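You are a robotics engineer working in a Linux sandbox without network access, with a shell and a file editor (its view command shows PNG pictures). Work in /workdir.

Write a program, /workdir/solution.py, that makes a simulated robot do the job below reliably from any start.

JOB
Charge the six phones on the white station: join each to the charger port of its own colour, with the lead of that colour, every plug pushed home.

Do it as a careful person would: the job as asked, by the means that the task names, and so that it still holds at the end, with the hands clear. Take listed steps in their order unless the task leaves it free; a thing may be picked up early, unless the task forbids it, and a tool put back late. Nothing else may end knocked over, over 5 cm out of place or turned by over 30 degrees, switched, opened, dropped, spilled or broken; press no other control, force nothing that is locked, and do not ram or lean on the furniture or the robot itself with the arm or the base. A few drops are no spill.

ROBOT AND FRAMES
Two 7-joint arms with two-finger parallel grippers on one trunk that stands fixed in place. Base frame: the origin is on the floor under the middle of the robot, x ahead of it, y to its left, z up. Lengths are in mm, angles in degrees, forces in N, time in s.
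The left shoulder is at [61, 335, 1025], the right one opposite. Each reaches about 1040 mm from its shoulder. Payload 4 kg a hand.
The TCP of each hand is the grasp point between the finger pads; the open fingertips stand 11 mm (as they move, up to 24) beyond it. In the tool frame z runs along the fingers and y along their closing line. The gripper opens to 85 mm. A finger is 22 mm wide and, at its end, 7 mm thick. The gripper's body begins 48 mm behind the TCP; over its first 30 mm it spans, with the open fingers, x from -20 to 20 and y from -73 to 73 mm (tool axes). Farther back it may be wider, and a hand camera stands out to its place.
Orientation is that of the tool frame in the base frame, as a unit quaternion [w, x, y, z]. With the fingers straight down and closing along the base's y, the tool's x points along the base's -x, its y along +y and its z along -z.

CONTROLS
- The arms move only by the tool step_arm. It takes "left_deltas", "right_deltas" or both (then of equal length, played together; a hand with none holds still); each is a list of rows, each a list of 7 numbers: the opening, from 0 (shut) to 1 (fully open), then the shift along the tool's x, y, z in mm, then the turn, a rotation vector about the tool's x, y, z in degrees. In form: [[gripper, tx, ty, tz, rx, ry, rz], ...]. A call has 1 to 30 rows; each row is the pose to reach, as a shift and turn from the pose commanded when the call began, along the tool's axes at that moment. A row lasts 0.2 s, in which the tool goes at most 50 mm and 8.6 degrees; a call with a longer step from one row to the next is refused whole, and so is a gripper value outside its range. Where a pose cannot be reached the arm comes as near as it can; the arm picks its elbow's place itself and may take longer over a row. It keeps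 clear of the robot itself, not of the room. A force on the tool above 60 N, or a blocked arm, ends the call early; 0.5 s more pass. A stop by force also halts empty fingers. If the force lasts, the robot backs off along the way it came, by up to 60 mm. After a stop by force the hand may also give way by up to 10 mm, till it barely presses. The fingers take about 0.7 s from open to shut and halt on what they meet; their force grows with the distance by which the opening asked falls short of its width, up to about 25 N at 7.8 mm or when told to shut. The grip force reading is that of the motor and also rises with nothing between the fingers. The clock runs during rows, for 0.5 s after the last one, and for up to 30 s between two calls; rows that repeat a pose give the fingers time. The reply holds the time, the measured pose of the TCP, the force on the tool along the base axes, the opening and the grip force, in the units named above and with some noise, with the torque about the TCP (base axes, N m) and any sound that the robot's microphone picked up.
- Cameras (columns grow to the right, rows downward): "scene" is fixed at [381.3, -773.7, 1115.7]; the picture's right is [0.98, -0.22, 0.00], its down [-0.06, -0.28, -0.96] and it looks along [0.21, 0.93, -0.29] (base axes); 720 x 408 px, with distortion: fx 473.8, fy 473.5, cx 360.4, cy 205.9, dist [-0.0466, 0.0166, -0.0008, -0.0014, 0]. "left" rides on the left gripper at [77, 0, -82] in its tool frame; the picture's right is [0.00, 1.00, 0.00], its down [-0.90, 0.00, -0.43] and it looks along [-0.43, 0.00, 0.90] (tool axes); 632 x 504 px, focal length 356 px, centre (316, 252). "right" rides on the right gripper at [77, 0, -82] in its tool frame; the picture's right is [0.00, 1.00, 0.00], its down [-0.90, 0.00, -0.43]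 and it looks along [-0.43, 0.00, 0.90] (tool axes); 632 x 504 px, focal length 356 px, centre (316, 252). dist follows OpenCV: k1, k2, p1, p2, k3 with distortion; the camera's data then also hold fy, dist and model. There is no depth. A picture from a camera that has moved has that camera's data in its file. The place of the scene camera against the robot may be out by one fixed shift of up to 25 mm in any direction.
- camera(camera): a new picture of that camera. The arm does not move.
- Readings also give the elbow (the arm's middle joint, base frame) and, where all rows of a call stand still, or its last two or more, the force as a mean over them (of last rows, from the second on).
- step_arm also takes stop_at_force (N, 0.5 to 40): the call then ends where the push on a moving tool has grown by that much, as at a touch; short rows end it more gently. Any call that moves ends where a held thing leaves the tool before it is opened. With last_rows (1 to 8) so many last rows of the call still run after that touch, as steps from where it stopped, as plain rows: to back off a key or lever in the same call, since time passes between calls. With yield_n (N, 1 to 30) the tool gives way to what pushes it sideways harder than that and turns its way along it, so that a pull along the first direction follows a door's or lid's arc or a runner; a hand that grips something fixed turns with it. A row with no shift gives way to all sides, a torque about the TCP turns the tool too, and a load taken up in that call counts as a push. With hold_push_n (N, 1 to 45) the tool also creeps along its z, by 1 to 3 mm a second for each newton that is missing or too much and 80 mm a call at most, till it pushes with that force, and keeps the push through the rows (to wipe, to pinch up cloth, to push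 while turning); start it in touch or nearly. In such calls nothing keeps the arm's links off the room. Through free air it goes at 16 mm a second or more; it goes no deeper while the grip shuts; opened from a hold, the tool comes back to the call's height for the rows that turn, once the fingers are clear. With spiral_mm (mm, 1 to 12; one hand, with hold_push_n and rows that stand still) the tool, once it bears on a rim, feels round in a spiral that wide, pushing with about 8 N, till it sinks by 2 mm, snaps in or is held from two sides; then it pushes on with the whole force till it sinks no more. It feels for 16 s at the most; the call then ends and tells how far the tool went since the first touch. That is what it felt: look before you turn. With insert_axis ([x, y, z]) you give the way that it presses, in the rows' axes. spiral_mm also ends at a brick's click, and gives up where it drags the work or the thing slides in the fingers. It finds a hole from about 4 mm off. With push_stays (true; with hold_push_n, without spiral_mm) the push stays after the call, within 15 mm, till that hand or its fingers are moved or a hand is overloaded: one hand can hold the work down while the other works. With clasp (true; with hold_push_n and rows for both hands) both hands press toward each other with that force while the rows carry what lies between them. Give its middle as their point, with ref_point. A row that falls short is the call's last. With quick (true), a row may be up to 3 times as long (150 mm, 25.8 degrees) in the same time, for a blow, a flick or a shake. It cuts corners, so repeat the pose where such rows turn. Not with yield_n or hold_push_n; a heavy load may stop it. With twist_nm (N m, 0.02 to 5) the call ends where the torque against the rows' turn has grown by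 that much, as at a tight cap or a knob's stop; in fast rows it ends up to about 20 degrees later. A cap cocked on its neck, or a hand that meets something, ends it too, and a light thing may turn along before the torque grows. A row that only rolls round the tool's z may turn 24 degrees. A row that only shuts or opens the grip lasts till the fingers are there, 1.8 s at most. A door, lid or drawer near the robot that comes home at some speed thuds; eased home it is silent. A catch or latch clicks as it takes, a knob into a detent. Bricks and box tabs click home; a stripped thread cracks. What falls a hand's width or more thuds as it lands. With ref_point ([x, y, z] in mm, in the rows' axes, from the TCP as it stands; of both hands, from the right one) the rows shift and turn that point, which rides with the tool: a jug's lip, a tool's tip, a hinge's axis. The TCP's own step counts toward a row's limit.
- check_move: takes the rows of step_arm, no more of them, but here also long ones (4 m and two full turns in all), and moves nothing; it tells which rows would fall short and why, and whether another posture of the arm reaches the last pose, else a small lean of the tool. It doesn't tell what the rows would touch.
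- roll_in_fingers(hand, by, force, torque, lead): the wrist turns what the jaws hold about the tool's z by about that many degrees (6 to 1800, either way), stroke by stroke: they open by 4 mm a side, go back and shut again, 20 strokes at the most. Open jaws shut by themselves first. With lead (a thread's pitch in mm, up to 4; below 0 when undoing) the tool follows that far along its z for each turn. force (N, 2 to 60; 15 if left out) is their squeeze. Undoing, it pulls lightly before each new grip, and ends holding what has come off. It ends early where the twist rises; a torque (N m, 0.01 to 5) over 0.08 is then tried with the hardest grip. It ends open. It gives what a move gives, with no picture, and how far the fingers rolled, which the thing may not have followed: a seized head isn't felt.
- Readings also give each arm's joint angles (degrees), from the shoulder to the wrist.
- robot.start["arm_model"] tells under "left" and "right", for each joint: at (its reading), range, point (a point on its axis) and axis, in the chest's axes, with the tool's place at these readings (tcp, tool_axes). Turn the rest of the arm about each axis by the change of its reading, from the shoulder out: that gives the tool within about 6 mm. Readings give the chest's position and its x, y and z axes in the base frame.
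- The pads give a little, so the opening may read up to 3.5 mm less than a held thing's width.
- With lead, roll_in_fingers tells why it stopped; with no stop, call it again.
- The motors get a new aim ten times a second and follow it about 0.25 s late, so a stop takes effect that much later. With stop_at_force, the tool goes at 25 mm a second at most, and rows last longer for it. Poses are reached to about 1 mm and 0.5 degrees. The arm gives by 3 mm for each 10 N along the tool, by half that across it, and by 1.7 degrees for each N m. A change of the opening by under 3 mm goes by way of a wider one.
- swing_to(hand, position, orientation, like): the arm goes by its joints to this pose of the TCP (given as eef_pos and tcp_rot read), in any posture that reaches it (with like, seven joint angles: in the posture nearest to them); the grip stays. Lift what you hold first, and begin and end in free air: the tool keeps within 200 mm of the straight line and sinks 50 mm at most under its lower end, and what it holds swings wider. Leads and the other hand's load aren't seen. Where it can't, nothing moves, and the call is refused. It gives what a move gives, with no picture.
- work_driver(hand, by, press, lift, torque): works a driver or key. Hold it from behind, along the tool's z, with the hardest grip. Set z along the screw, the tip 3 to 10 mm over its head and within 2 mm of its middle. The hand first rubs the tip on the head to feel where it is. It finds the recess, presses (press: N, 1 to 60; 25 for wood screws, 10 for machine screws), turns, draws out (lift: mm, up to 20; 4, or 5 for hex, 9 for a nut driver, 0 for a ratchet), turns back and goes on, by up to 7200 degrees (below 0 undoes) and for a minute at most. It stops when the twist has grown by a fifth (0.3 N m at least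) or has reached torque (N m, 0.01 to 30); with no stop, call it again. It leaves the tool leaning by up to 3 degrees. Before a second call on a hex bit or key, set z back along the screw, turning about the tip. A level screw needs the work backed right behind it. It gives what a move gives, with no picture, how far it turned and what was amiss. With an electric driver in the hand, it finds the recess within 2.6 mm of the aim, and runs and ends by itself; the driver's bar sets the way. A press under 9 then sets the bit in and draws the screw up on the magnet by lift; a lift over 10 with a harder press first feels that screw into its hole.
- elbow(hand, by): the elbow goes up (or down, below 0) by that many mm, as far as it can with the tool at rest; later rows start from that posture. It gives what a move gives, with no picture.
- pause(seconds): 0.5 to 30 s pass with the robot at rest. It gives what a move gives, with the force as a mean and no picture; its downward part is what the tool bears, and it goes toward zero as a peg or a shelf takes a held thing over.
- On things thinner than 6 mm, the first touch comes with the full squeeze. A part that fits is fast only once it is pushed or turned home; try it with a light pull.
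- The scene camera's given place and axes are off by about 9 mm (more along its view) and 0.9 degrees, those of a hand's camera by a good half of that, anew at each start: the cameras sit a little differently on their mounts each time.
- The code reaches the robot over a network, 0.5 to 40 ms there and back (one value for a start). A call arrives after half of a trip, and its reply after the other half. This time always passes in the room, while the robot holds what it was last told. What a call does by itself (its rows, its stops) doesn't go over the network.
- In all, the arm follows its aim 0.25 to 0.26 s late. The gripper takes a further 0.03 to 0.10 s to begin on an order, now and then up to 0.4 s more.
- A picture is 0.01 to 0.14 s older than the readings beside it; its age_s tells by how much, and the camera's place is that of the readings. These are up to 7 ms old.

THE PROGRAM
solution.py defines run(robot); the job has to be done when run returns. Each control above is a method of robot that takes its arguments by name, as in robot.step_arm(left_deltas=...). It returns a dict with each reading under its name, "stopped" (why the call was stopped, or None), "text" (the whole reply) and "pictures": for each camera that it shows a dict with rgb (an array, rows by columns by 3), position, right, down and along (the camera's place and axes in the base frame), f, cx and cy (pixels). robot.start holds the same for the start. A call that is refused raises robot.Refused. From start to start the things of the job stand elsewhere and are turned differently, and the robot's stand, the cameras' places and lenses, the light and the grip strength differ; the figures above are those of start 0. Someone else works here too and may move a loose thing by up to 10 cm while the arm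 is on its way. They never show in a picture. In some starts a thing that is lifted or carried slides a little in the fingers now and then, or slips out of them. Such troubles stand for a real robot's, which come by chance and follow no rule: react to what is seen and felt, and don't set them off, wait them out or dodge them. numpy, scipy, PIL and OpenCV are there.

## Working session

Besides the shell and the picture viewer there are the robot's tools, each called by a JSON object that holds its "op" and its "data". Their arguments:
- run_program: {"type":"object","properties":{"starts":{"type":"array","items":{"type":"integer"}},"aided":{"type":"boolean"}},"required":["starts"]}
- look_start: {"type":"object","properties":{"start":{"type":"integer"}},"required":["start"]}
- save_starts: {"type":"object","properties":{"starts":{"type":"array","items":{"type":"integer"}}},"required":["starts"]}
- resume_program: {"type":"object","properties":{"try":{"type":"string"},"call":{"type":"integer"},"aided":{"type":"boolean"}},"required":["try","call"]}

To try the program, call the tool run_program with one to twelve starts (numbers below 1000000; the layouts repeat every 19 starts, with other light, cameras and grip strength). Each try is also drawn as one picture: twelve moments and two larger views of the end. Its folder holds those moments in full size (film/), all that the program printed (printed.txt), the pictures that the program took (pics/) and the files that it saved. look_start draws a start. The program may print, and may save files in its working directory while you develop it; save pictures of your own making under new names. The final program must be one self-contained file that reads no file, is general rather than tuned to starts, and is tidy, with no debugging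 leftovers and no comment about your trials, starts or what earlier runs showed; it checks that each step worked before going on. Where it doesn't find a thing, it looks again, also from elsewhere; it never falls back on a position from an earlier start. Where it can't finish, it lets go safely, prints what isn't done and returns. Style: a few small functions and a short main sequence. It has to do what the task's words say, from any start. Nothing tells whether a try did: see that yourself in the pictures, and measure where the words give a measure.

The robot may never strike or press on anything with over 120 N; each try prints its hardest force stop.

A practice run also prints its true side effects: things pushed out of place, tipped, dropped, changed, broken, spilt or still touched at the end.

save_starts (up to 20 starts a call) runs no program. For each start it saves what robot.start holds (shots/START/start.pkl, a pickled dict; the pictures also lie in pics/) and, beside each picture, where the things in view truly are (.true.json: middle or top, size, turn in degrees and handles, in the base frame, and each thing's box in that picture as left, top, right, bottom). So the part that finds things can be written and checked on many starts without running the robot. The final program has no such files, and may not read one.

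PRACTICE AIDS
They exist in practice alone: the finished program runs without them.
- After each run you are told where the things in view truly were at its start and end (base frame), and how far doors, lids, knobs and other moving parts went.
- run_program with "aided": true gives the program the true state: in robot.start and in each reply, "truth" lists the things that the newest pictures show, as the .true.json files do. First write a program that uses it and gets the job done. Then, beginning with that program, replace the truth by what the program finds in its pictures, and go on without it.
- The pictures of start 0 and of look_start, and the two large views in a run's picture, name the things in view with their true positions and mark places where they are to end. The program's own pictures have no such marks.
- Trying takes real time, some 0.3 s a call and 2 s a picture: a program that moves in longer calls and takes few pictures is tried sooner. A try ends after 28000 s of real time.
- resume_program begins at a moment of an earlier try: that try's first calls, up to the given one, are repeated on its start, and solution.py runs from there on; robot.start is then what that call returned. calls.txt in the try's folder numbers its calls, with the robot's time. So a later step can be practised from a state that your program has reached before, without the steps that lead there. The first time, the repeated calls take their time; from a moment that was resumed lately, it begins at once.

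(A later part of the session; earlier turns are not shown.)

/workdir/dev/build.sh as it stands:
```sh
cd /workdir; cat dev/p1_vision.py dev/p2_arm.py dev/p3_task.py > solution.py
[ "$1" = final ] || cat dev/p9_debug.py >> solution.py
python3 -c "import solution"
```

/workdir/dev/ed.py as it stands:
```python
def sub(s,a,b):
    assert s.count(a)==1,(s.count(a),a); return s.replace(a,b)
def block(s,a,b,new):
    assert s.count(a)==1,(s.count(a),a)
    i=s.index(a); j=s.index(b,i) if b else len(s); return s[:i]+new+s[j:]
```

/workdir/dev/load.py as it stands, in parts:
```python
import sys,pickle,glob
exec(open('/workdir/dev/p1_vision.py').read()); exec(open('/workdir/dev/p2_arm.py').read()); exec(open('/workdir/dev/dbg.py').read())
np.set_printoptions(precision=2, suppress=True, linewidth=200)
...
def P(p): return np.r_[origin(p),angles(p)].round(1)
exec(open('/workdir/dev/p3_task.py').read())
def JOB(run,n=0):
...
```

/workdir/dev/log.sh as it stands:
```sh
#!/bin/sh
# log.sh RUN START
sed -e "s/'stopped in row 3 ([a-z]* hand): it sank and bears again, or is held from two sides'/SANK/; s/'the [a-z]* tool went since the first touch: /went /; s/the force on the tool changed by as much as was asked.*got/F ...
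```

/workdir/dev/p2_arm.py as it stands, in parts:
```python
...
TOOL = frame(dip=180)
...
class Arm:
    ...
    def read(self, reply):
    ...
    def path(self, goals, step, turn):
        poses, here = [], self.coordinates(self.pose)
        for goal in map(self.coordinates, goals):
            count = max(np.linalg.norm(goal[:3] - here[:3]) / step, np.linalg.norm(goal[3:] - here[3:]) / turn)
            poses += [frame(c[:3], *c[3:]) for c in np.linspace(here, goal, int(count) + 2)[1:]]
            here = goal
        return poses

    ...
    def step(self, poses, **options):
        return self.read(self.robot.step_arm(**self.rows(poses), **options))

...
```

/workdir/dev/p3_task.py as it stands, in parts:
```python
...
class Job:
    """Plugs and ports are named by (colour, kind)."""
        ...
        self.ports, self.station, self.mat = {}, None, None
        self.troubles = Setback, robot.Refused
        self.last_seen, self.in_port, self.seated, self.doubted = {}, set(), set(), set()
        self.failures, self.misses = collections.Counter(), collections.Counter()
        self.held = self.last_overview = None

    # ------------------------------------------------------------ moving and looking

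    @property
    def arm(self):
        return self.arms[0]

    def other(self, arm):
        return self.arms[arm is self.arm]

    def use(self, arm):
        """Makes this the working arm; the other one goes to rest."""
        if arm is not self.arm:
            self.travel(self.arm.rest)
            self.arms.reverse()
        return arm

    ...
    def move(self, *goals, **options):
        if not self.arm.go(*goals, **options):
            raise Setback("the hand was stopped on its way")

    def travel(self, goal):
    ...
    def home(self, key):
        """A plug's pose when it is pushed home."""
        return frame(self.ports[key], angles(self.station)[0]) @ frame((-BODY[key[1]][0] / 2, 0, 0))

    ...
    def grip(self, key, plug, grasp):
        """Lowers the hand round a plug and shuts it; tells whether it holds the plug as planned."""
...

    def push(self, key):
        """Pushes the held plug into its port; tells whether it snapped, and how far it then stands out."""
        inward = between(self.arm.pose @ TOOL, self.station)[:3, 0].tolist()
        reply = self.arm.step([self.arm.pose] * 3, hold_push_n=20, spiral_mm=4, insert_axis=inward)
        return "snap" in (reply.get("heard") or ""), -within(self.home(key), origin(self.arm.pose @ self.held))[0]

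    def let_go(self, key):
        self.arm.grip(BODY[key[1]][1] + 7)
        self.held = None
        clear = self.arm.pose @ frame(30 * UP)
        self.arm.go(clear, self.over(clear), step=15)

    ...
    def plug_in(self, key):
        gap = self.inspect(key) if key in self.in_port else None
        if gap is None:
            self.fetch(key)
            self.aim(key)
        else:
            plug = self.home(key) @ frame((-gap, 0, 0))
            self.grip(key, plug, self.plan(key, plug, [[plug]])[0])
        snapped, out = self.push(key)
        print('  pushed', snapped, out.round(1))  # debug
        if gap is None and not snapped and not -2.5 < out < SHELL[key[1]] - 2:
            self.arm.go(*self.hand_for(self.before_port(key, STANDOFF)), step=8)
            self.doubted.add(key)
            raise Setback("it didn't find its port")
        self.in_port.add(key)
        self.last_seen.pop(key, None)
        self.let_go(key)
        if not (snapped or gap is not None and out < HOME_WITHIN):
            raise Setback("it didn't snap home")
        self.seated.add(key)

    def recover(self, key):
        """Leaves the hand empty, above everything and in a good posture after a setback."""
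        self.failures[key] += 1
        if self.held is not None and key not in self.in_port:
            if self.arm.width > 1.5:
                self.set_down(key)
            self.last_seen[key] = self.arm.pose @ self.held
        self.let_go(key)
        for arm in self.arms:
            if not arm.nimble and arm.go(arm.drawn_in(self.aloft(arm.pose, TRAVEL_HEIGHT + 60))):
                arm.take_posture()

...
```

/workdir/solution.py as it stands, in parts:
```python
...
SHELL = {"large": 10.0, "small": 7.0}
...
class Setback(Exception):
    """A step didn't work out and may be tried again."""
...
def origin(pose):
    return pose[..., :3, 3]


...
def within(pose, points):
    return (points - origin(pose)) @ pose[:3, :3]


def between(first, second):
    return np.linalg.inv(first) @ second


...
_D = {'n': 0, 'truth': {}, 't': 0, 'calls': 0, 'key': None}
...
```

View /tmp/a.png

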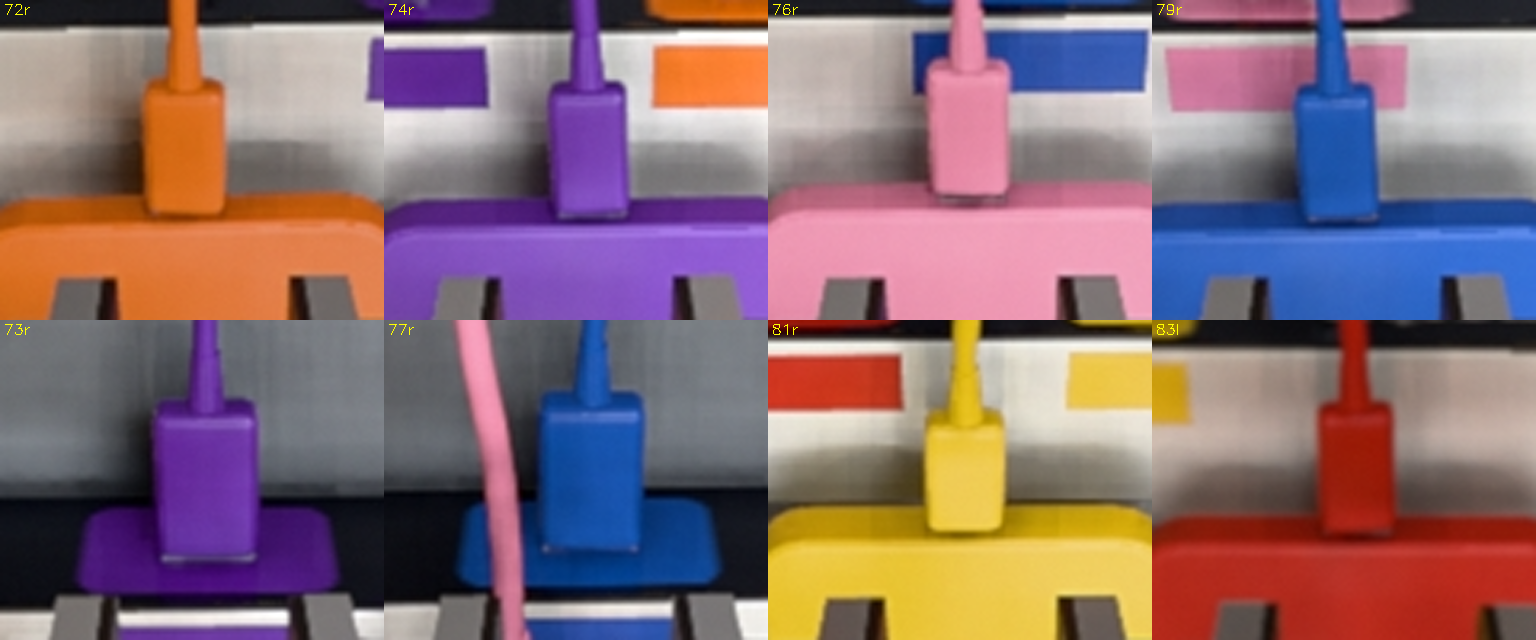

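```bash
cd /workdir; cat > /tmp/e.py <<'E'
exec(open('/workdir/dev/ed.py').read())
f='/workdir/dev/p3_task.py'; s=open(f).read()
s=sub(s,'''            raise Setback("the hand was stopped on its way")
''','''            slipped = self.held is not None and self.arm.empty
            raise Setback("it slipped out of the fingers" if slipped else "the hand was stopped on its way")
''')
s=sub(s,"            if self.arm.width > 1.5:\n","            if not self.arm.empty:\n")
s=block(s,"    def push(self, key):","    def let_go(",'''    def push(self, key, rows, **options):
        """Pushes the held plug into its port; tells whether it snapped, and how far it then stands out."""
        inward = between(self.arm.pose @ TOOL, self.station)[:3, 0].tolist()
        reply = self.arm.step([self.arm.pose] * rows, hold_push_n=20, insert_axis=inward, **options)
        return "snap" in (reply.get("heard") or ""), -within(self.home(key), origin(self.arm.pose @ self.held))[0]

''')
s=sub(s,"        snapped, out = self.push(key)\n","""        snapped, out = self.push(key, 3, spiral_mm=4)
        if not snapped and 0 < out < SHELL[key[1]] - 2:
            snapped, out = self.push(key, 12)
""")
open(f,'w').write(s)
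f='/workdir/dev/p2_arm.py'; s=open(f).read()
s=sub(s,'''    @property
    def nimble(self):''','''    @property
    def empty(self):
        return self.width < 1.5

    @property
    def nimble(self):''')
open(f,'w').write(s)
E
python3 /tmp/e.py
cat > dev/p8_drop.py <<'E'


# ======== practice harness: lets carried plugs fall, to test the recovery ========
_mv = Job.move
_F = {'n': 0, 'rng': None}
def _move(self, *goals, **o):
    if _F['rng'] is None: _F['rng'] = np.random.default_rng(int(abs(np.sum(self.arm.robot.start['left_force']) * 1e3 + self.arm.robot.start['pictures']['left']['rgb'].sum())) if 'pictures' in self.arm.robot.start and self.arm.robot.start['pictures'] else 1)
    p = 0 if self.held is None or _F['n'] >= 4 else 0.5 if len(goals) > 5 else 0.15 if o.get('step') == 20 else 0.025 if o.get('stop_at_force') == 8 else 0
    if _F['rng'].random() >= p: return _mv(self, *goals, **o)
    _F['n'] += 1; a = self.arm
    poses = a.path(goals, o['step'], 6) + [goals[-1]] * 2; k = _F['rng'].integers(0, len(poses) - 2)
    poses = poses[:k + 2]
    while len(poses) > 30: n = min(30, len(poses) - 5); a.step(poses[:n]); poses = poses[n:]
    rows = a.rows(poses)
    for r in rows[a.side + '_deltas'][-2:]: r[0] = 0.3
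    a.read(a.robot.step_arm(**rows)); a.grip(0)
    print('The DROP', _D['key'], len(goals), k, within(self.station, origin(a.pose @ self.held)).round(), a.width)
    raise Setback('dropped')
Job.move = _move
E
sh dev/build.sh; cat dev/p8_drop.py >> solution.py; python3 -c "import solution"; grep -E "^(121|122|123) " runs/016_start121/all.log | cut -c1-80; grep -E "^(292|293|294) " runs/016_start125/all.log | cut -c1-80
```

```text
121 211.6 step_arm r [488.6, -247.1, 813.2] 12.4 [0.3, 0.2, 0.3] [-32.7, 56.1, -
122 213.6 step_arm r [495.2, -231.3, 921.8] 0.0 [-0.2, -1.2, 0.1] [-41.0, 52.9, 
123 215.0 step_arm r [495.3, -231.0, 921.8] 20.1 [-0.3, -0.7, -0.2] [-41.0, 53.0
292 570.8 step_arm l [663.9, 136.7, 814.7] 12.2 [-0.1, 0.6, -0.3] [19.6, 67.9, -
293 572.8 step_arm l [657.3, 143.7, 893.4] 0.2 [-0.3, -0.7, 0.5] [20.0, 58.1, -2
294 574.2 step_arm l [657.2, 143.5, 892.9] 20.0 [-0.3, 0.4, 0.2] [20.0, 58.1, -2
```

{"op": "run_program", "data": {"starts": [129,133,134,135,136,137,138,139,141,142,143,145], "aided": true}}

```text
start 129: the program ran to its end; ended at 2009 s after 1190 calls; force stops 0; side effects: none; picture: runs/017_start129/film.png
truly, at the start (base frame, mm): red lead middle [645.0, -150.0, 770.0]; large red plug middle [625.0, -56.0, 772.0], turned 0.0 degrees; small red plug middle [665.0, -59.0, 771.0], turned 0.0 degrees; yellow lead middle [573.0, -363.0, 770.0]; large yellow plug middle [553.0, -269.0, 772.0], turned 0.0 degrees; small yellow plug middle [593.0, -272.0, 771.0], turned 0.0 degrees; blue lead middle [645.0, 63.0, 770.0]; large blue plug middle [625.0, 157.0, 772.0], turned 0.0 degrees; small blue plug middle [665.0, 154.0, 771.0], turned 0.0 degrees; pink lead middle [573.0, 63.0, 770.0]; large pink plug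 middle [553.0, 157.0, 772.0], turned 0.0 degrees; small pink plug middle [593.0, 154.0, 771.0], turned 0.0 degrees; purple lead middle [645.0, -363.0, 770.0]; large purple plug middle [625.0, -269.0, 772.0], turned 0.0 degrees; small purple plug middle [665.0, -272.0, 771.0], turned 0.0 degrees; orange lead middle [573.0, -150.0, 770.0]
truly, at the end (base frame, mm): red lead middle [636.0, 4.0, 798.0]; large red plug middle [688.0, -27.0, 788.0], turned -91.0 degrees; small red plug middle [712.0, 89.0, 823.0], turned -88.0 degrees; yellow lead middle [636.0, -4.0, 795.0]; large yellow plug middle [687.0, 40.0, 788.0], turned -88.0 degrees; small yellow plug middle [712.0, 3.0, 823.0], turned -91.0 degrees; blue lead middle [655.0, -84.0, 795.0]; large blue plug middle [688.0, -164.0, 788.0], turned -92.0 degrees; small blue plug middle [712.0, -85.0, 823.0], turned -90.0 degrees; pink lead middle [618.0, -120.0, 795.0]; large pink plug middle [659.0, -32.0, 781.0], turned -70.0 degrees; small pink plug middle [712.0, -174.0, 823.0], turned -91.0 degrees; purple lead middle [614.0, -280.0, 789.0]; large purple plug middle [688.0, -300.0, 788.0], turned -90.0 degrees; small purple plug middle [711.0, -262.0, 823.0], turned -89.0 degrees; orange lead middle [630.0, -295.0, 796.0]
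 plug: the hand was stopped on its way.
The small blue plug: it can't be plugged in from how it lay.
The small blue plug: the hand was stopped on its way.
The small blue plug: the fingers missed it.
The small blue plug: the fingers missed it.
The large pink plug: it has slid in the fingers.
The large pink plug: it didn't find its port.
The large pink plug: it didn't snap home.
The large pink plug: it is nowhere to be seen.
The large pink plug: it is nowhere to be seen.
The large pink plug: it is nowhere to be seen.
The large pink plug: it is no longer where it was.
The large pink plug: it is nowhere to be seen.
The small red plug: it has slid in the fingers.
Not plugged in: large pink plug.
 real 4699 sim 2009.2 pics 246

start 133: the program ran to its end; ended at 870 s after 485 calls; force stops 0; side effects: none; picture: runs/017_start133/film.png
truly, at the start (base frame, mm): red lead middle [633.0, -112.0, 770.0]; large red plug middle [614.0, -18.0, 772.0], turned 0.0 degrees; small red plug middle [654.0, -22.0, 771.0], turned 0.0 degrees; yellow lead middle [561.0, -325.0, 770.0]; large yellow plug middle [541.0, -231.0, 772.0], turned 0.0 degrees; small yellow plug middle [581.0, -234.0, 771.0], turned 0.0 degrees; blue lead middle [634.0, 100.0, 770.0]; large blue plug middle [615.0, 195.0, 772.0], turned 0.0 degrees; small blue plug middle [655.0, 191.0, 771.0], turned 0.0 degrees; pink lead middle [562.0, 101.0, 770.0]; large pink plug middle [543.0, 195.0, 772.0], turned 0.0 degrees; small pink plug middle [583.0, 192.0, 771.0], turned 0.0 degrees; purple lead middle [633.0, -325.0, 770.0]; large purple plug middle [613.0, -231.0, 772.0], turned 0.0 degrees; small purple plug middle [653.0, -235.0, 771.0], turned 0.0 degrees; orange lead middle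 [562.0, -112.0, 770.0]
truly, at the end (base frame, mm): red lead middle [616.0, 81.0, 789.0]; large red plug middle [676.0, 10.0, 788.0], turned -92.0 degrees; small red plug middle [701.0, 127.0, 823.0], turned -88.0 degrees; yellow lead middle [602.0, 48.0, 789.0]; large yellow plug middle [677.0, 78.0, 788.0], turned -91.0 degrees; small yellow plug middle [701.0, 39.0, 823.0], turned -89.0 degrees; blue lead middle [611.0, -92.0, 793.0]; large blue plug middle [676.0, -127.0, 788.0], turned -90.0 degrees; small blue plug middle [700.0, -50.0, 823.0], turned -88.0 degrees; pink lead middle [614.0, -95.0, 810.0]; large pink plug middle [676.0, -59.0, 788.0], turned -90.0 degrees; small pink plug middle [700.0, -136.0, 824.0], turned -90.0 degrees; purple lead middle [607.0, -243.0, 807.0]; large purple plug middle [675.0, -263.0, 788.0], turned -89.0 degrees; small purple plug middle [700.0, -224.0, 823.0], turned -90.0 degrees; orange lead middle [612.0, -252.0, 813.0]
The DROP ('red', 'small') 1 1 [-11. 221.  55.] 0.0
The small red plug: dropped.
The DROP ('yellow', 'small') 16 47 [-56. 230.  84.] 0.3
The small yellow plug: dropped.
The DROP ('orange', 'large') 2 2 [-144.   61.   78.] 0.0
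The large orange plug: dropped.
The DROP ('pink', 'large') 1 0 [-26.  33.  21.] 0.0
The large pink plug: dropped.
All twelve plugs are pushed home.
 real 2178 sim 869.5 pics 94

start 134: the program ran to its end; ended at 909 s after 564 calls; force stops 0; side effects: none; picture: runs/017_start134/film.png
truly, at the start (base frame, mm): red lead middle [645.0, -50.0, 770.0]; large red plug middle [625.0, 44.0, 772.0], turned 0.0 degrees; small red plug middle [665.0, 41.0, 771.0], turned 0.0 degrees; yellow lead middle [573.0, -263.0, 770.0]; large yellow plug middle [553.0, -169.0, 772.0], turned 0.0 degrees; small yellow plug middle [593.0, -172.0, 771.0], turned 0.0 degrees; blue lead middle [645.0, 163.0, 770.0]; large blue plug middle [625.0, 257.0, 772.0], turned 0.0 degrees; small blue plug middle [665.0, 254.0, 771.0], turned 0.0 degrees; pink lead middle [573.0, 163.0, 770.0]; large pink plug middle [553.0, 257.0, 772.0], turned 0.0 degrees; small pink plug middle [593.0, 254.0, 771.0], turned 0.0 degrees; purple lead middle [645.0, -263.0, 770.0]; large purple plug middle [625.0, -169.0, 772.0], turned 0.0 degrees; small purple plug middle [665.0, -172.0, 771.0], turned 0.0 degrees; orange lead middle [573.0, -50.0, 770.0]
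truly, at the end (base frame, mm): red lead middle [627.0, 144.0, 789.0]; large red plug middle [687.0, 72.0, 788.0], turned -92.0 degrees; small red plug middle [711.0, 189.0, 823.0], turned -88.0 degrees; yellow lead middle [633.0, 104.0, 789.0]; large yellow plug middle [687.0, 140.0, 788.0], turned -90.0 degrees; small yellow plug middle [711.0, 102.0, 823.0], turned -92.0 degrees; blue lead middle [621.0, -28.0, 791.0]; large blue plug middle [687.0, -64.0, 789.0], turned -90.0 degrees; small blue plug middle [712.0, 13.0, 823.0], turned -90.0 degrees; pink lead middle [622.0, -37.0, 808.0]; large pink plug middle [687.0, 4.0, 788.0], turned -91.0 degrees; small pink plug middle [711.0, -75.0, 824.0], turned -90.0 degrees; purple lead middle [615.0, -183.0, 789.0]; large purple plug middle [687.0, -200.0, 788.0], turned -92.0 degrees; small purple plug middle [711.0, -162.0, 823.0], turned -90.0 degrees; orange lead middle [628.0, -198.0, 801.0]
The DROP ('red', 'large') 2 14 [-63. 101.  79.] 0.0
The large red plug: dropped.
The DROP ('yellow', 'small') 16 36 [-59. 138. 241.] 0.0
The small yellow plug: dropped.
The small yellow plug: it can't be plugged in from how it lay.
The DROP ('purple', 'small') 2 8 [ -28. -134.   78.] 0.0
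The small purple plug: dropped.
The DROP ('orange', 'large') 2 3 [-133.   50.   77.] 0.0
The large orange plug: dropped.
All twelve plugs are pushed home.
 real 2290 sim 908.8 pics 95

start 135: the program ran to its end; ended at 1214 s after 818 calls; force stops 0; side effects: none; picture: runs/017_start135/film.png
truly, at the start (base frame, mm): red lead middle [585.0, -113.0, 770.0]; large red plug middle [564.0, -19.0, 772.0], turned 0.0 degrees; small red plug middle [604.0, -22.0, 771.0], turned 0.0 degrees; yellow lead middle [514.0, -327.0, 770.0]; large yellow plug middle [494.0, -233.0, 772.0], turned 0.0 degrees; small yellow plug middle [534.0, -236.0, 771.0], turned 0.0 degrees; blue lead middle [583.0, 99.0, 770.0]; large blue plug middle [563.0, 194.0, 772.0], turned 0.0 degrees; small blue plug middle [603.0, 191.0, 771.0], turned 0.0 degrees; pink lead middle [511.0, 99.0, 770.0]; large pink plug middle [491.0, 193.0, 772.0], turned 0.0 degrees; small pink plug middle [531.0, 190.0, 771.0], turned 0.0 degrees; purple lead middle [586.0, -326.0, 770.0]; large purple plug middle [566.0, -232.0, 772.0], turned 0.0 degrees; small purple plug middle [606.0, -235.0, 771.0], turned 0.0 degrees; orange lead middle [513.0, -114.0, 770.0]
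truly, at the end (base frame, mm): red lead middle [566.0, 80.0, 790.0]; large red plug middle [627.0, 10.0, 788.0], turned -91.0 degrees; small red plug middle [650.0, 127.0, 823.0], turned -89.0 degrees; yellow lead middle [557.0, 61.0, 794.0]; large yellow plug middle [626.0, 77.0, 788.0], turned 91.0 degrees; small yellow plug middle [651.0, 39.0, 823.0], turned 91.0 degrees; blue lead middle [564.0, -74.0, 790.0]; large blue plug middle [627.0, -127.0, 788.0], turned -91.0 degrees; small blue plug middle [651.0, -48.0, 823.0], turned -90.0 degrees; pink lead middle [565.0, -107.0, 794.0]; large pink plug middle [627.0, -59.0, 788.0], turned -90.0 degrees; small pink plug middle [652.0, -136.0, 824.0], turned 90.0 degrees; purple lead middle [560.0, -243.0, 807.0]; large purple plug middle [628.0, -263.0, 788.0], turned -89.0 degrees; small purple plug middle [652.0, -224.0, 823.0], turned -90.0 degrees; orange lead middle [566.0, -253.0, 813.0]
 ('red', 'small') 2 12 [-29. 182.  79.] 0.2
The small red plug: dropped.
The DROP ('yellow', 'small') 16 29 [-60.  31. 307.] 0.2
The small yellow plug: dropped.
The large yellow plug: it can't be plugged in from how it lay.
The DROP ('yellow', 'large') 2 19 [-55.  98.  76.] 0.0
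The large yellow plug: dropped.
The small yellow plug: it can't be plugged in from how it lay.
The small yellow plug: the hand was stopped on its way.
The small yellow plug: the hand was stopped on its way.
The small yellow plug: the hand was stopped on its way.
The DROP ('pink', 'large') 1 0 [-27.  34.  21.] 0.0
The large pink plug: dropped.
The small blue plug: it didn't snap home.
All twelve plugs are pushed home.
 real 3257 sim 1214.2 pics 133

start 136: the program ran to its end; ended at 1819 s after 1209 calls; force stops 0; side effects: ch pink a on the floor; ch pink c on the floor; picture: runs/017_start136/film.png
truly, at the start (base frame, mm): red lead middle [636.0, -110.0, 770.0]; large red plug middle [615.0, -16.0, 772.0], turned 1.0 degrees; small red plug middle [655.0, -19.0, 771.0], turned 1.0 degrees; yellow lead middle [566.0, -324.0, 770.0]; large yellow plug middle [545.0, -230.0, 772.0], turned 1.0 degrees; small yellow plug middle [585.0, -233.0, 771.0], turned 1.0 degrees; blue lead middle [634.0, 103.0, 770.0]; large blue plug middle [613.0, 197.0, 772.0], turned 1.0 degrees; small blue plug middle [653.0, 194.0, 771.0], turned 1.0 degrees; pink lead middle [562.0, 102.0, 770.0]; large pink plug middle [541.0, 196.0, 772.0], turned 1.0 degrees; small pink plug middle [581.0, 193.0, 771.0], turned 1.0 degrees; purple lead middle [638.0, -323.0, 770.0]; large purple plug middle [617.0, -229.0, 772.0], turned 1.0 degrees; small purple plug middle [657.0, -232.0, 771.0], turned 1.0 degrees; orange lead middle [564.0, -111.0, 770.0]
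truly, at the end (base frame, mm): red lead middle [616.0, 83.0, 789.0]; large red plug middle [677.0, 13.0, 788.0], turned -91.0 degrees; small red plug middle [700.0, 130.0, 823.0], turned -87.0 degrees; yellow lead middle [616.0, 53.0, 791.0]; large yellow plug middle [677.0, 81.0, 788.0], turned -90.0 degrees; small yellow plug middle [701.0, 43.0, 823.0], turned -90.0 degrees; blue lead middle [634.0, -97.0, 793.0]; large blue plug middle [679.0, -123.0, 789.0], turned -89.0 degrees; small blue plug middle [702.0, -45.0, 823.0], turned -89.0 degrees; pink lead middle [403.0, -38.0, 4.0]; large pink plug middle [299.0, -49.0, 8.0], turned -19.0 degrees; small pink plug middle [434.0, -166.0, 3.0], turned -6.0 degrees; purple lead middle [606.0, -242.0, 791.0]; large purple plug middle [680.0, -260.0, 788.0], turned -89.0 degrees; small purple plug middle [703.0, -222.0, 823.0], turned -89.0 degrees; orange lead middle [620.0, -255.0, 798.0]
e pink plug: it is nowhere to be seen.
The large pink plug: it is nowhere to be seen.
The large pink plug: it is nowhere to be seen.
The large pink plug: it is nowhere to be seen.
The large pink plug: it is nowhere to be seen.
The large pink plug: it is nowhere to be seen.
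The small pink plug: it is nowhere to be seen.
The small pink plug: it is nowhere to be seen.
The small pink plug: it is nowhere to be seen.
The small pink plug: it is nowhere to be seen.
The small pink plug: it is nowhere to be seen.
The small pink plug: it is nowhere to be seen.
The small pink plug: it is nowhere to be seen.
The small pink plug: it is nowhere to be seen.
Not plugged in: large pink plug, small pink plug.
 real 3539 sim 1819.1 pics 257

start 137: the program ran to its end; ended at 1935 s after 1307 calls; force stops 0; side effects: ch pink a on the floor; ch pink c on the floor; picture: runs/017_start137/film.png
truly, at the start (base frame, mm): red lead middle [629.0, -15.0, 770.0]; large red plug middle [610.0, 79.0, 772.0], turned 0.0 degrees; small red plug middle [650.0, 76.0, 771.0], turned 0.0 degrees; yellow lead middle [558.0, -228.0, 770.0]; large yellow plug middle [538.0, -134.0, 772.0], turned 0.0 degrees; small yellow plug middle [578.0, -137.0, 771.0], turned 0.0 degrees; blue lead middle [630.0, 198.0, 770.0]; large blue plug middle [610.0, 292.0, 772.0], turned 0.0 degrees; small blue plug middle [650.0, 289.0, 771.0], turned 0.0 degrees; pink lead middle [558.0, 198.0, 770.0]; large pink plug middle [538.0, 292.0, 772.0], turned 0.0 degrees; small pink plug middle [578.0, 289.0, 771.0], turned 0.0 degrees; purple lead middle [630.0, -228.0, 770.0]; large purple plug middle [610.0, -134.0, 772.0], turned 0.0 degrees; small purple plug middle [650.0, -137.0, 771.0], turned 0.0 degrees; orange lead middle [558.0, -15.0, 770.0]
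truly, at the end (base frame, mm): red lead middle [624.0, 144.0, 796.0]; large red plug middle [673.0, 107.0, 788.0], turned -90.0 degrees; small red plug middle [698.0, 225.0, 824.0], turned -89.0 degrees; yellow lead middle [622.0, 135.0, 789.0]; large yellow plug middle [673.0, 174.0, 788.0], turned -87.0 degrees; small yellow plug middle [697.0, 139.0, 823.0], turned -92.0 degrees; blue lead middle [635.0, 51.0, 792.0]; large blue plug middle [673.0, -28.0, 788.0], turned -92.0 degrees; small blue plug middle [697.0, 49.0, 823.0], turned 90.0 degrees; pink lead middle [420.0, 196.0, 3.0]; large pink plug middle [369.0, 279.0, 4.0], turned -130.0 degrees; small pink plug middle [325.0, 227.0, 4.0], turned -116.0 degrees; purple lead middle [608.0, -122.0, 789.0]; large purple plug middle [672.0, -164.0, 788.0], turned -91.0 degrees; small purple plug middle [697.0, -126.0, 823.0], turned -90.0 degrees; orange lead middle [616.0, -166.0, 797.0]
e pink plug: it is nowhere to be seen.
The large pink plug: it is nowhere to be seen.
The large pink plug: it is nowhere to be seen.
The large pink plug: it is nowhere to be seen.
The large pink plug: it is nowhere to be seen.
The large pink plug: it is nowhere to be seen.
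The small pink plug: it is nowhere to be seen.
The small pink plug: it is nowhere to be seen.
The small pink plug: it is nowhere to be seen.
The small pink plug: it is nowhere to be seen.
The small pink plug: it is nowhere to be seen.
The small pink plug: it is nowhere to be seen.
The small pink plug: it is nowhere to be seen.
The small pink plug: it is nowhere to be seen.
Not plugged in: large pink plug, small pink plug.
 real 3776 sim 1935.5 pics 305

start 138: the program ran to its end; ended at 1194 s after 664 calls; force stops 0; side effects: none; picture: runs/017_start138/film.png
truly, at the start (base frame, mm): red lead middle [645.0, 0.0, 770.0]; large red plug middle [625.0, 94.0, 772.0], turned 0.0 degrees; small red plug middle [665.0, 91.0, 771.0], turned 0.0 degrees; yellow lead middle [573.0, -213.0, 770.0]; large yellow plug middle [553.0, -119.0, 772.0], turned 0.0 degrees; small yellow plug middle [593.0, -122.0, 771.0], turned 0.0 degrees; blue lead middle [645.0, 213.0, 770.0]; large blue plug middle [625.0, 307.0, 772.0], turned 0.0 degrees; small blue plug middle [665.0, 304.0, 771.0], turned 0.0 degrees; pink lead middle [573.0, 213.0, 770.0]; large pink plug middle [553.0, 307.0, 772.0], turned 0.0 degrees; small pink plug middle [593.0, 304.0, 771.0], turned 0.0 degrees; purple lead middle [645.0, -213.0, 770.0]; large purple plug middle [625.0, -119.0, 772.0], turned 0.0 degrees; small purple plug middle [665.0, -122.0, 771.0], turned 0.0 degrees; orange lead middle [573.0, 0.0, 770.0]
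truly, at the end (base frame, mm): red lead middle [629.0, 191.0, 787.0]; large red plug middle [687.0, 122.0, 788.0], turned -92.0 degrees; small red plug middle [712.0, 239.0, 823.0], turned -88.0 degrees; yellow lead middle [626.0, 164.0, 787.0]; large yellow plug middle [688.0, 190.0, 788.0], turned -91.0 degrees; small yellow plug middle [712.0, 153.0, 823.0], turned -90.0 degrees; blue lead middle [638.0, 21.0, 786.0]; large blue plug middle [688.0, -14.0, 789.0], turned 90.0 degrees; pink lead middle [642.0, 31.0, 801.0]; large pink plug middle [688.0, 54.0, 788.0], turned -90.0 degrees; purple lead middle [618.0, -116.0, 786.0]; large purple plug middle [687.0, -150.0, 788.0], turned -91.0 degrees; small purple plug middle [711.0, -113.0, 822.0], turned -90.0 degrees; orange lead middle [641.0, -133.0, 799.0]; large orange plug middle [687.0, -82.0, 789.0], turned -90.0 degrees; small orange plug middle [711.0, -199.0, 823.0], turned -91.0 degrees
0.  69.] 0.0
The small red plug: dropped.
The small red plug: it can't be plugged in from how it lay.
The DROP ('red', 'small') 1 3 [ -8. 219.  56.] 0.0
The small red plug: dropped.
The DROP ('yellow', 'small') 16 8 [-115. -126.  220.] 0.0
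The small yellow plug: dropped.
The DROP ('yellow', 'small') 16 22 [-125. -116.  356.] 0.1
The small yellow plug: dropped.
The large orange plug: the fingers missed it.
The large orange plug: the fingers missed it.
The large orange plug: the fingers missed it.
The large orange plug: the fingers missed it.
The large orange plug: the hand was stopped on its way.
The large orange plug: it can't be plugged in from how it lay.
All twelve plugs are pushed home.
 real 2903 sim 1194.3 pics 116

start 139: the program ran to its end; ended at 1361 s after 853 calls; force stops 0; side effects: none; picture: runs/017_start139/film.png
truly, at the start (base frame, mm): red lead middle [535.0, -172.0, 770.0]; large red plug middle [515.0, -78.0, 772.0], turned 0.0 degrees; small red plug middle [555.0, -82.0, 771.0], turned 0.0 degrees; yellow lead middle [463.0, -385.0, 770.0]; large yellow plug middle [443.0, -291.0, 772.0], turned 0.0 degrees; small yellow plug middle [483.0, -294.0, 771.0], turned 0.0 degrees; blue lead middle [535.0, 40.0, 770.0]; large blue plug middle [515.0, 135.0, 772.0], turned 0.0 degrees; small blue plug middle [555.0, 131.0, 771.0], turned 0.0 degrees; pink lead middle [463.0, 40.0, 770.0]; large pink plug middle [443.0, 135.0, 772.0], turned 0.0 degrees; small pink plug middle [483.0, 132.0, 771.0], turned 0.0 degrees; purple lead middle [535.0, -385.0, 770.0]; large purple plug middle [515.0, -291.0, 772.0], turned 0.0 degrees; small purple plug middle [555.0, -295.0, 771.0], turned 0.0 degrees; orange lead middle [463.0, -172.0, 770.0]
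truly, at the end (base frame, mm): red lead middle [517.0, 22.0, 788.0]; large red plug middle [578.0, -50.0, 788.0], turned -92.0 degrees; small red plug middle [601.0, 67.0, 823.0], turned -89.0 degrees; yellow lead middle [525.0, -14.0, 790.0]; large yellow plug middle [578.0, 18.0, 788.0], turned -91.0 degrees; small yellow plug middle [602.0, -20.0, 824.0], turned -91.0 degrees; blue lead middle [509.0, -149.0, 793.0]; large blue plug middle [577.0, -186.0, 788.0], turned -91.0 degrees; small blue plug middle [602.0, -109.0, 823.0], turned -89.0 degrees; pink lead middle [511.0, -154.0, 796.0]; large pink plug middle [578.0, -118.0, 788.0], turned -90.0 degrees; small pink plug middle [602.0, -196.0, 823.0], turned -90.0 degrees; purple lead middle [508.0, -283.0, 790.0]; large purple plug middle [577.0, -322.0, 788.0], turned -92.0 degrees; small purple plug middle [601.0, -285.0, 823.0], turned -90.0 degrees; orange lead middle [523.0, -326.0, 800.0]
ange', 'large') 2 9 [-103.  -14.   77.] 0.0
The large orange plug: dropped.
The DROP ('orange', 'small') 1 2 [  -7. -221.   56.] 0.0
The small orange plug: dropped.
The small orange plug: the other hand couldn't take it to its port.
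The small orange plug: it is nowhere to be seen.
The small orange plug: it is nowhere to be seen.
The small orange plug: it is nowhere to be seen.
The small orange plug: it is nowhere to be seen.
The small orange plug: it is nowhere to be seen.
The small orange plug: it is nowhere to be seen.
The small orange plug: it is nowhere to be seen.
The small orange plug: it is nowhere to be seen.
The small red plug: it didn't snap home.
All twelve plugs are pushed home.
 real 2973 sim 1361.2 pics 199

start 141: the program ran to its end; ended at 1523 s after 789 calls; force stops 0; side effects: none; picture: runs/017_start141/film.png
truly, at the start (base frame, mm): red lead middle [545.0, 50.0, 770.0]; large red plug middle [525.0, 144.0, 772.0], turned 0.0 degrees; small red plug middle [565.0, 141.0, 771.0], turned 0.0 degrees; yellow lead middle [473.0, -163.0, 770.0]; large yellow plug middle [453.0, -69.0, 772.0], turned 0.0 degrees; small yellow plug middle [493.0, -72.0, 771.0], turned 0.0 degrees; blue lead middle [545.0, 263.0, 770.0]; large blue plug middle [525.0, 357.0, 772.0], turned 0.0 degrees; small blue plug middle [565.0, 354.0, 771.0], turned 0.0 degrees; pink lead middle [473.0, 263.0, 770.0]; large pink plug middle [453.0, 357.0, 772.0], turned 0.0 degrees; small pink plug middle [493.0, 354.0, 771.0], turned 0.0 degrees; purple lead middle [545.0, -163.0, 770.0]; large purple plug middle [525.0, -69.0, 772.0], turned 0.0 degrees; small purple plug middle [565.0, -72.0, 771.0], turned 0.0 degrees; orange lead middle [473.0, 50.0, 770.0]
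truly, at the end (base frame, mm): red lead middle [516.0, 239.0, 789.0]; large red plug middle [588.0, 172.0, 788.0], turned 89.0 degrees; small red plug middle [612.0, 290.0, 823.0], turned 90.0 degrees; yellow lead middle [522.0, 211.0, 796.0]; large yellow plug middle [588.0, 240.0, 788.0], turned 90.0 degrees; small yellow plug middle [612.0, 203.0, 823.0], turned -90.0 degrees; blue lead middle [521.0, 78.0, 792.0]; large blue plug middle [587.0, 36.0, 788.0], turned -91.0 degrees; small blue plug middle [612.0, 114.0, 823.0], turned -90.0 degrees; pink lead middle [544.0, 78.0, 815.0]; large pink plug middle [587.0, 104.0, 788.0], turned -90.0 degrees; small pink plug middle [612.0, 26.0, 825.0], turned -90.0 degrees; purple lead middle [518.0, -80.0, 806.0]; large purple plug middle [587.0, -100.0, 788.0], turned -89.0 degrees; small purple plug middle [612.0, -62.0, 823.0], turned -90.0 degrees; orange lead middle [524.0, -89.0, 812.0]
'small') 1 0 [  3. 222.  56.] 0.1
The small red plug: dropped.
The small red plug: it is nowhere to be seen.
The small red plug: it is nowhere to be seen.
The small red plug: it is nowhere to be seen.
The small red plug: it is nowhere to be seen.
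The small red plug: it is nowhere to be seen.
The small red plug: it can't be plugged in from how it lay.
The DROP ('red', 'large') 1 7 [-56. 102.  34.] 0.1
The large red plug: dropped.
The DROP ('yellow', 'large') 16 21 [-62. -44. 354.] 0.0
The large yellow plug: dropped.
The large yellow plug: the hand was stopped on its way.
The DROP ('purple', 'large') 2 1 [ -75. -139.   78.] 0.0
The large purple plug: dropped.
All twelve plugs are pushed home.
 real 3393 sim 1523.0 pics 179

start 142: the program ran to its end; ended at 805 s after 440 calls; force stops 0; side effects: none; picture: runs/017_start142/film.png
truly, at the start (base frame, mm): red lead middle [630.0, 24.0, 770.0]; large red plug middle [611.0, 118.0, 772.0], turned 0.0 degrees; small red plug middle [651.0, 115.0, 771.0], turned 0.0 degrees; yellow lead middle [558.0, -189.0, 770.0]; large yellow plug middle [538.0, -95.0, 772.0], turned 0.0 degrees; small yellow plug middle [578.0, -98.0, 771.0], turned 0.0 degrees; blue lead middle [631.0, 237.0, 770.0]; large blue plug middle [611.0, 331.0, 772.0], turned 0.0 degrees; small blue plug middle [651.0, 328.0, 771.0], turned 0.0 degrees; pink lead middle [559.0, 237.0, 770.0]; large pink plug middle [539.0, 331.0, 772.0], turned 0.0 degrees; small pink plug middle [579.0, 328.0, 771.0], turned 0.0 degrees; purple lead middle [630.0, -189.0, 770.0]; large purple plug middle [610.0, -95.0, 772.0], turned 0.0 degrees; small purple plug middle [650.0, -98.0, 771.0], turned 0.0 degrees; orange lead middle [559.0, 24.0, 770.0]
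truly, at the end (base frame, mm): red lead middle [624.0, 219.0, 789.0]; large red plug middle [673.0, 146.0, 788.0], turned -91.0 degrees; small red plug middle [698.0, 263.0, 823.0], turned -89.0 degrees; yellow lead middle [621.0, 177.0, 790.0]; large yellow plug middle [673.0, 214.0, 788.0], turned -90.0 degrees; small yellow plug middle [697.0, 176.0, 824.0], turned -92.0 degrees; blue lead middle [607.0, 49.0, 791.0]; large blue plug middle [673.0, 10.0, 788.0], turned -90.0 degrees; small blue plug middle [697.0, 88.0, 823.0], turned -90.0 degrees; pink lead middle [604.0, 43.0, 796.0]; large pink plug middle [673.0, 78.0, 788.0], turned -90.0 degrees; small pink plug middle [697.0, -1.0, 824.0], turned -90.0 degrees; purple lead middle [599.0, -106.0, 790.0]; large purple plug middle [672.0, -126.0, 788.0], turned -89.0 degrees; small purple plug middle [696.0, -89.0, 823.0], turned -89.0 degrees; orange lead middle [613.0, -121.0, 798.0]
The DROP ('yellow', 'small') 16 53 [-40. 194.  83.] 0.1
The small yellow plug: dropped.
The DROP ('blue', 'small') 16 65 [-71.  -9.  84.] 0.0
The small blue plug: dropped.
All twelve plugs are pushed home.
 real 2055 sim 805.0 pics 88

start 143: the program ran to its end; ended at 753 s after 439 calls; force stops 0; side effects: none; picture: runs/017_start143/film.png
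truly, at the start (base frame, mm): red lead middle [595.0, 0.0, 770.0]; large red plug middle [575.0, 94.0, 772.0], turned 0.0 degrees; small red plug middle [615.0, 91.0, 771.0], turned 0.0 degrees; yellow lead middle [523.0, -213.0, 770.0]; large yellow plug middle [503.0, -119.0, 772.0], turned 0.0 degrees; small yellow plug middle [543.0, -122.0, 771.0], turned 0.0 degrees; blue lead middle [595.0, 213.0, 770.0]; large blue plug middle [575.0, 307.0, 772.0], turned 0.0 degrees; small blue plug middle [615.0, 304.0, 771.0], turned 0.0 degrees; pink lead middle [523.0, 213.0, 770.0]; large pink plug middle [503.0, 307.0, 772.0], turned 0.0 degrees; small pink plug middle [543.0, 304.0, 771.0], turned 0.0 degrees; purple lead middle [595.0, -213.0, 770.0]; large purple plug middle [575.0, -119.0, 772.0], turned 0.0 degrees; small purple plug middle [615.0, -122.0, 771.0], turned 0.0 degrees; orange lead middle [523.0, 0.0, 770.0]
truly, at the end (base frame, mm): red lead middle [577.0, 194.0, 788.0]; large red plug middle [638.0, 122.0, 788.0], turned -92.0 degrees; small red plug middle [662.0, 239.0, 823.0], turned -89.0 degrees; yellow lead middle [584.0, 158.0, 790.0]; large yellow plug middle [638.0, 190.0, 788.0], turned -91.0 degrees; small yellow plug middle [662.0, 152.0, 823.0], turned -90.0 degrees; blue lead middle [576.0, 7.0, 790.0]; large blue plug middle [638.0, -14.0, 789.0], turned -91.0 degrees; small blue plug middle [662.0, 63.0, 823.0], turned -89.0 degrees; pink lead middle [571.0, 0.0, 801.0]; large pink plug middle [638.0, 53.0, 788.0], turned -89.0 degrees; small pink plug middle [662.0, -24.0, 824.0], turned 90.0 degrees; purple lead middle [570.0, -132.0, 809.0]; large purple plug middle [638.0, -150.0, 788.0], turned -90.0 degrees; small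 purple plug middle [662.0, -112.0, 823.0], turned -90.0 degrees; orange lead middle [575.0, -138.0, 818.0]
The DROP ('purple', 'large') 2 11 [ -61. -158.   77.] 0.1
The large purple plug: dropped.
All twelve plugs are pushed home.
 real 2065 sim 753.0 pics 82

start 145: the program ran to its end; ended at 889 s after 501 calls; force stops 0; side effects: none; picture: runs/017_start145/film.png
truly, at the start (base frame, mm): red lead middle [595.0, -50.0, 770.0]; large red plug middle [575.0, 44.0, 772.0], turned 0.0 degrees; small red plug middle [615.0, 41.0, 771.0], turned 0.0 degrees; yellow lead middle [523.0, -263.0, 770.0]; large yellow plug middle [503.0, -169.0, 772.0], turned 0.0 degrees; small yellow plug middle [543.0, -172.0, 771.0], turned 0.0 degrees; blue lead middle [595.0, 163.0, 770.0]; large blue plug middle [575.0, 257.0, 772.0], turned 0.0 degrees; small blue plug middle [615.0, 254.0, 771.0], turned 0.0 degrees; pink lead middle [523.0, 163.0, 770.0]; large pink plug middle [503.0, 257.0, 772.0], turned 0.0 degrees; small pink plug middle [543.0, 254.0, 771.0], turned 0.0 degrees; purple lead middle [595.0, -263.0, 770.0]; large purple plug middle [575.0, -169.0, 772.0], turned 0.0 degrees; small purple plug middle [615.0, -172.0, 771.0], turned 0.0 degrees; orange lead middle [523.0, -50.0, 770.0]
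truly, at the end (base frame, mm): red lead middle [578.0, 141.0, 788.0]; large red plug middle [638.0, 72.0, 788.0], turned -91.0 degrees; small red plug middle [662.0, 189.0, 823.0], turned -89.0 degrees; yellow lead middle [563.0, 107.0, 789.0]; large yellow plug middle [638.0, 140.0, 788.0], turned -89.0 degrees; small yellow plug middle [662.0, 101.0, 823.0], turned -89.0 degrees; blue lead middle [585.0, -27.0, 786.0]; large blue plug middle [637.0, -65.0, 787.0], turned 92.0 degrees; small blue plug middle [662.0, 12.0, 823.0], turned -88.0 degrees; pink lead middle [565.0, -41.0, 790.0]; large pink plug middle [638.0, 4.0, 788.0], turned -90.0 degrees; small pink plug middle [662.0, -75.0, 824.0], turned -90.0 degrees; purple lead middle [564.0, -179.0, 791.0]; large purple plug middle [637.0, -200.0, 788.0], turned -89.0 degrees; small purple plug middle [662.0, -162.0, 823.0], turned -90.0 degrees; orange lead middle [577.0, -193.0, 798.0]
The DROP ('red', 'large') 2 16 [-57. 102.  78.] 0.0
The large red plug: dropped.
The DROP ('yellow', 'small') 16 46 [-61. 237.  85.] 0.0
The small yellow plug: dropped.
The DROP ('pink', 'small') 1 4 [-27. -44.  56.] 0.0
The small pink plug: dropped.
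The small pink plug: the hand was stopped on its way.
All twelve plugs are pushed home.
 real 2481 sim 889.1 pics 92
```

```bash
cd /workdir; for s in 136 137 129; do echo == $s; sh dev/log.sh 17 $s | grep -E "^The|pop|left the tool|thud" | sed 's/ plug:/:/; s/^The//' | cut -c1-70 | uniq -c | sed 's/^ *//' | tr '\n' '|'; echo; done
```

```text
== 136
1  # 266 519.1 heard: thud|1  DROP pinkL 16 39 -125. 260. 354. 0.1|1 L pink: dropped.|1 L pink: it cant be plugged in from how it lay.|1  # 436 635.7 heard: thud|1  # 437 637.1 heard: thud|1  DROP pinkL 16 49 -121. -23. 85. 0.1|1 L pink: dropped.|5 L pink: it is nowhere to be seen.|1  DROP blueL 1 1 -27. -34. 21. 0.1|1 L blue: dropped.|8 S pink: it is nowhere to be seen.|8 L pink: it is nowhere to be seen.|8 S pink: it is nowhere to be seen.|
== 137
1  DROP purpleL 1 0 -25. -170. 21. 0.1|1 L purple: dropped.|1  DROP orangeL 2 15 -66. -80. 77. 0.0|1 L orange: dropped.|1  # 314 618.1 heard: thud thud|1  DROP pinkL 16 17 -144. 275. 220. 0.0|1 L pink: dropped.|7 L pink: it is nowhere to be seen.|8 S pink: it is nowhere to be seen.|1  # 719 1135.8 heard: pop|1 S blue: the other hand couldnt take it to its port.|2 S blue: the fingers missed it.|1 S blue: the hand was stopped on its way.|1  DROP blueS 2 18 -35. 50. 77. 0.0|1 S blue: dropped.|1 S blue: the other hand couldnt take it to its port.|8 L pink: it is nowhere to be seen.|8 S pink: it is nowhere to be seen.|
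== 129
1  DROP yellowS 16 42 -59. 208. 154. 0.0|1 S yellow: dropped.|1  DROP purpleS 2 8 -29. -132. 78. 0.0|1 S purple: dropped.|1  DROP orangeS 2 1 -110. 55. 78. 0.1|1 S orange: dropped.|1  DROP pinkL 1 2 -35. 33. 21. 0.1|1 L pink: dropped.|1 L pink: it has slid in the fingers.|5 L pink: the hand was stopped on its way.|1 L pink: it cant be plugged in from how it lay.|1 S blue: the fingers missed it.|1  # 599 1119.4 heard: pop|1 S blue: the hand was stopped on its way.|1 S blue: it cant be plugged in from how it lay.|1 S blue: the hand was stopped on its way.|1  # 652 1222.8 row 21 right: the held thing left the tool|2 S blue: the fingers missed it.|1 L pink: it has slid in the fingers.|1 L pink: it didnt find its port.|1 L pink: it didnt snap home.|3 L pink: it is nowhere to be seen.|1 L pink: it is no longer where it was.|1 L pink: it is nowhere to be seen.|1 S red: it has slid in the fingers.|
```

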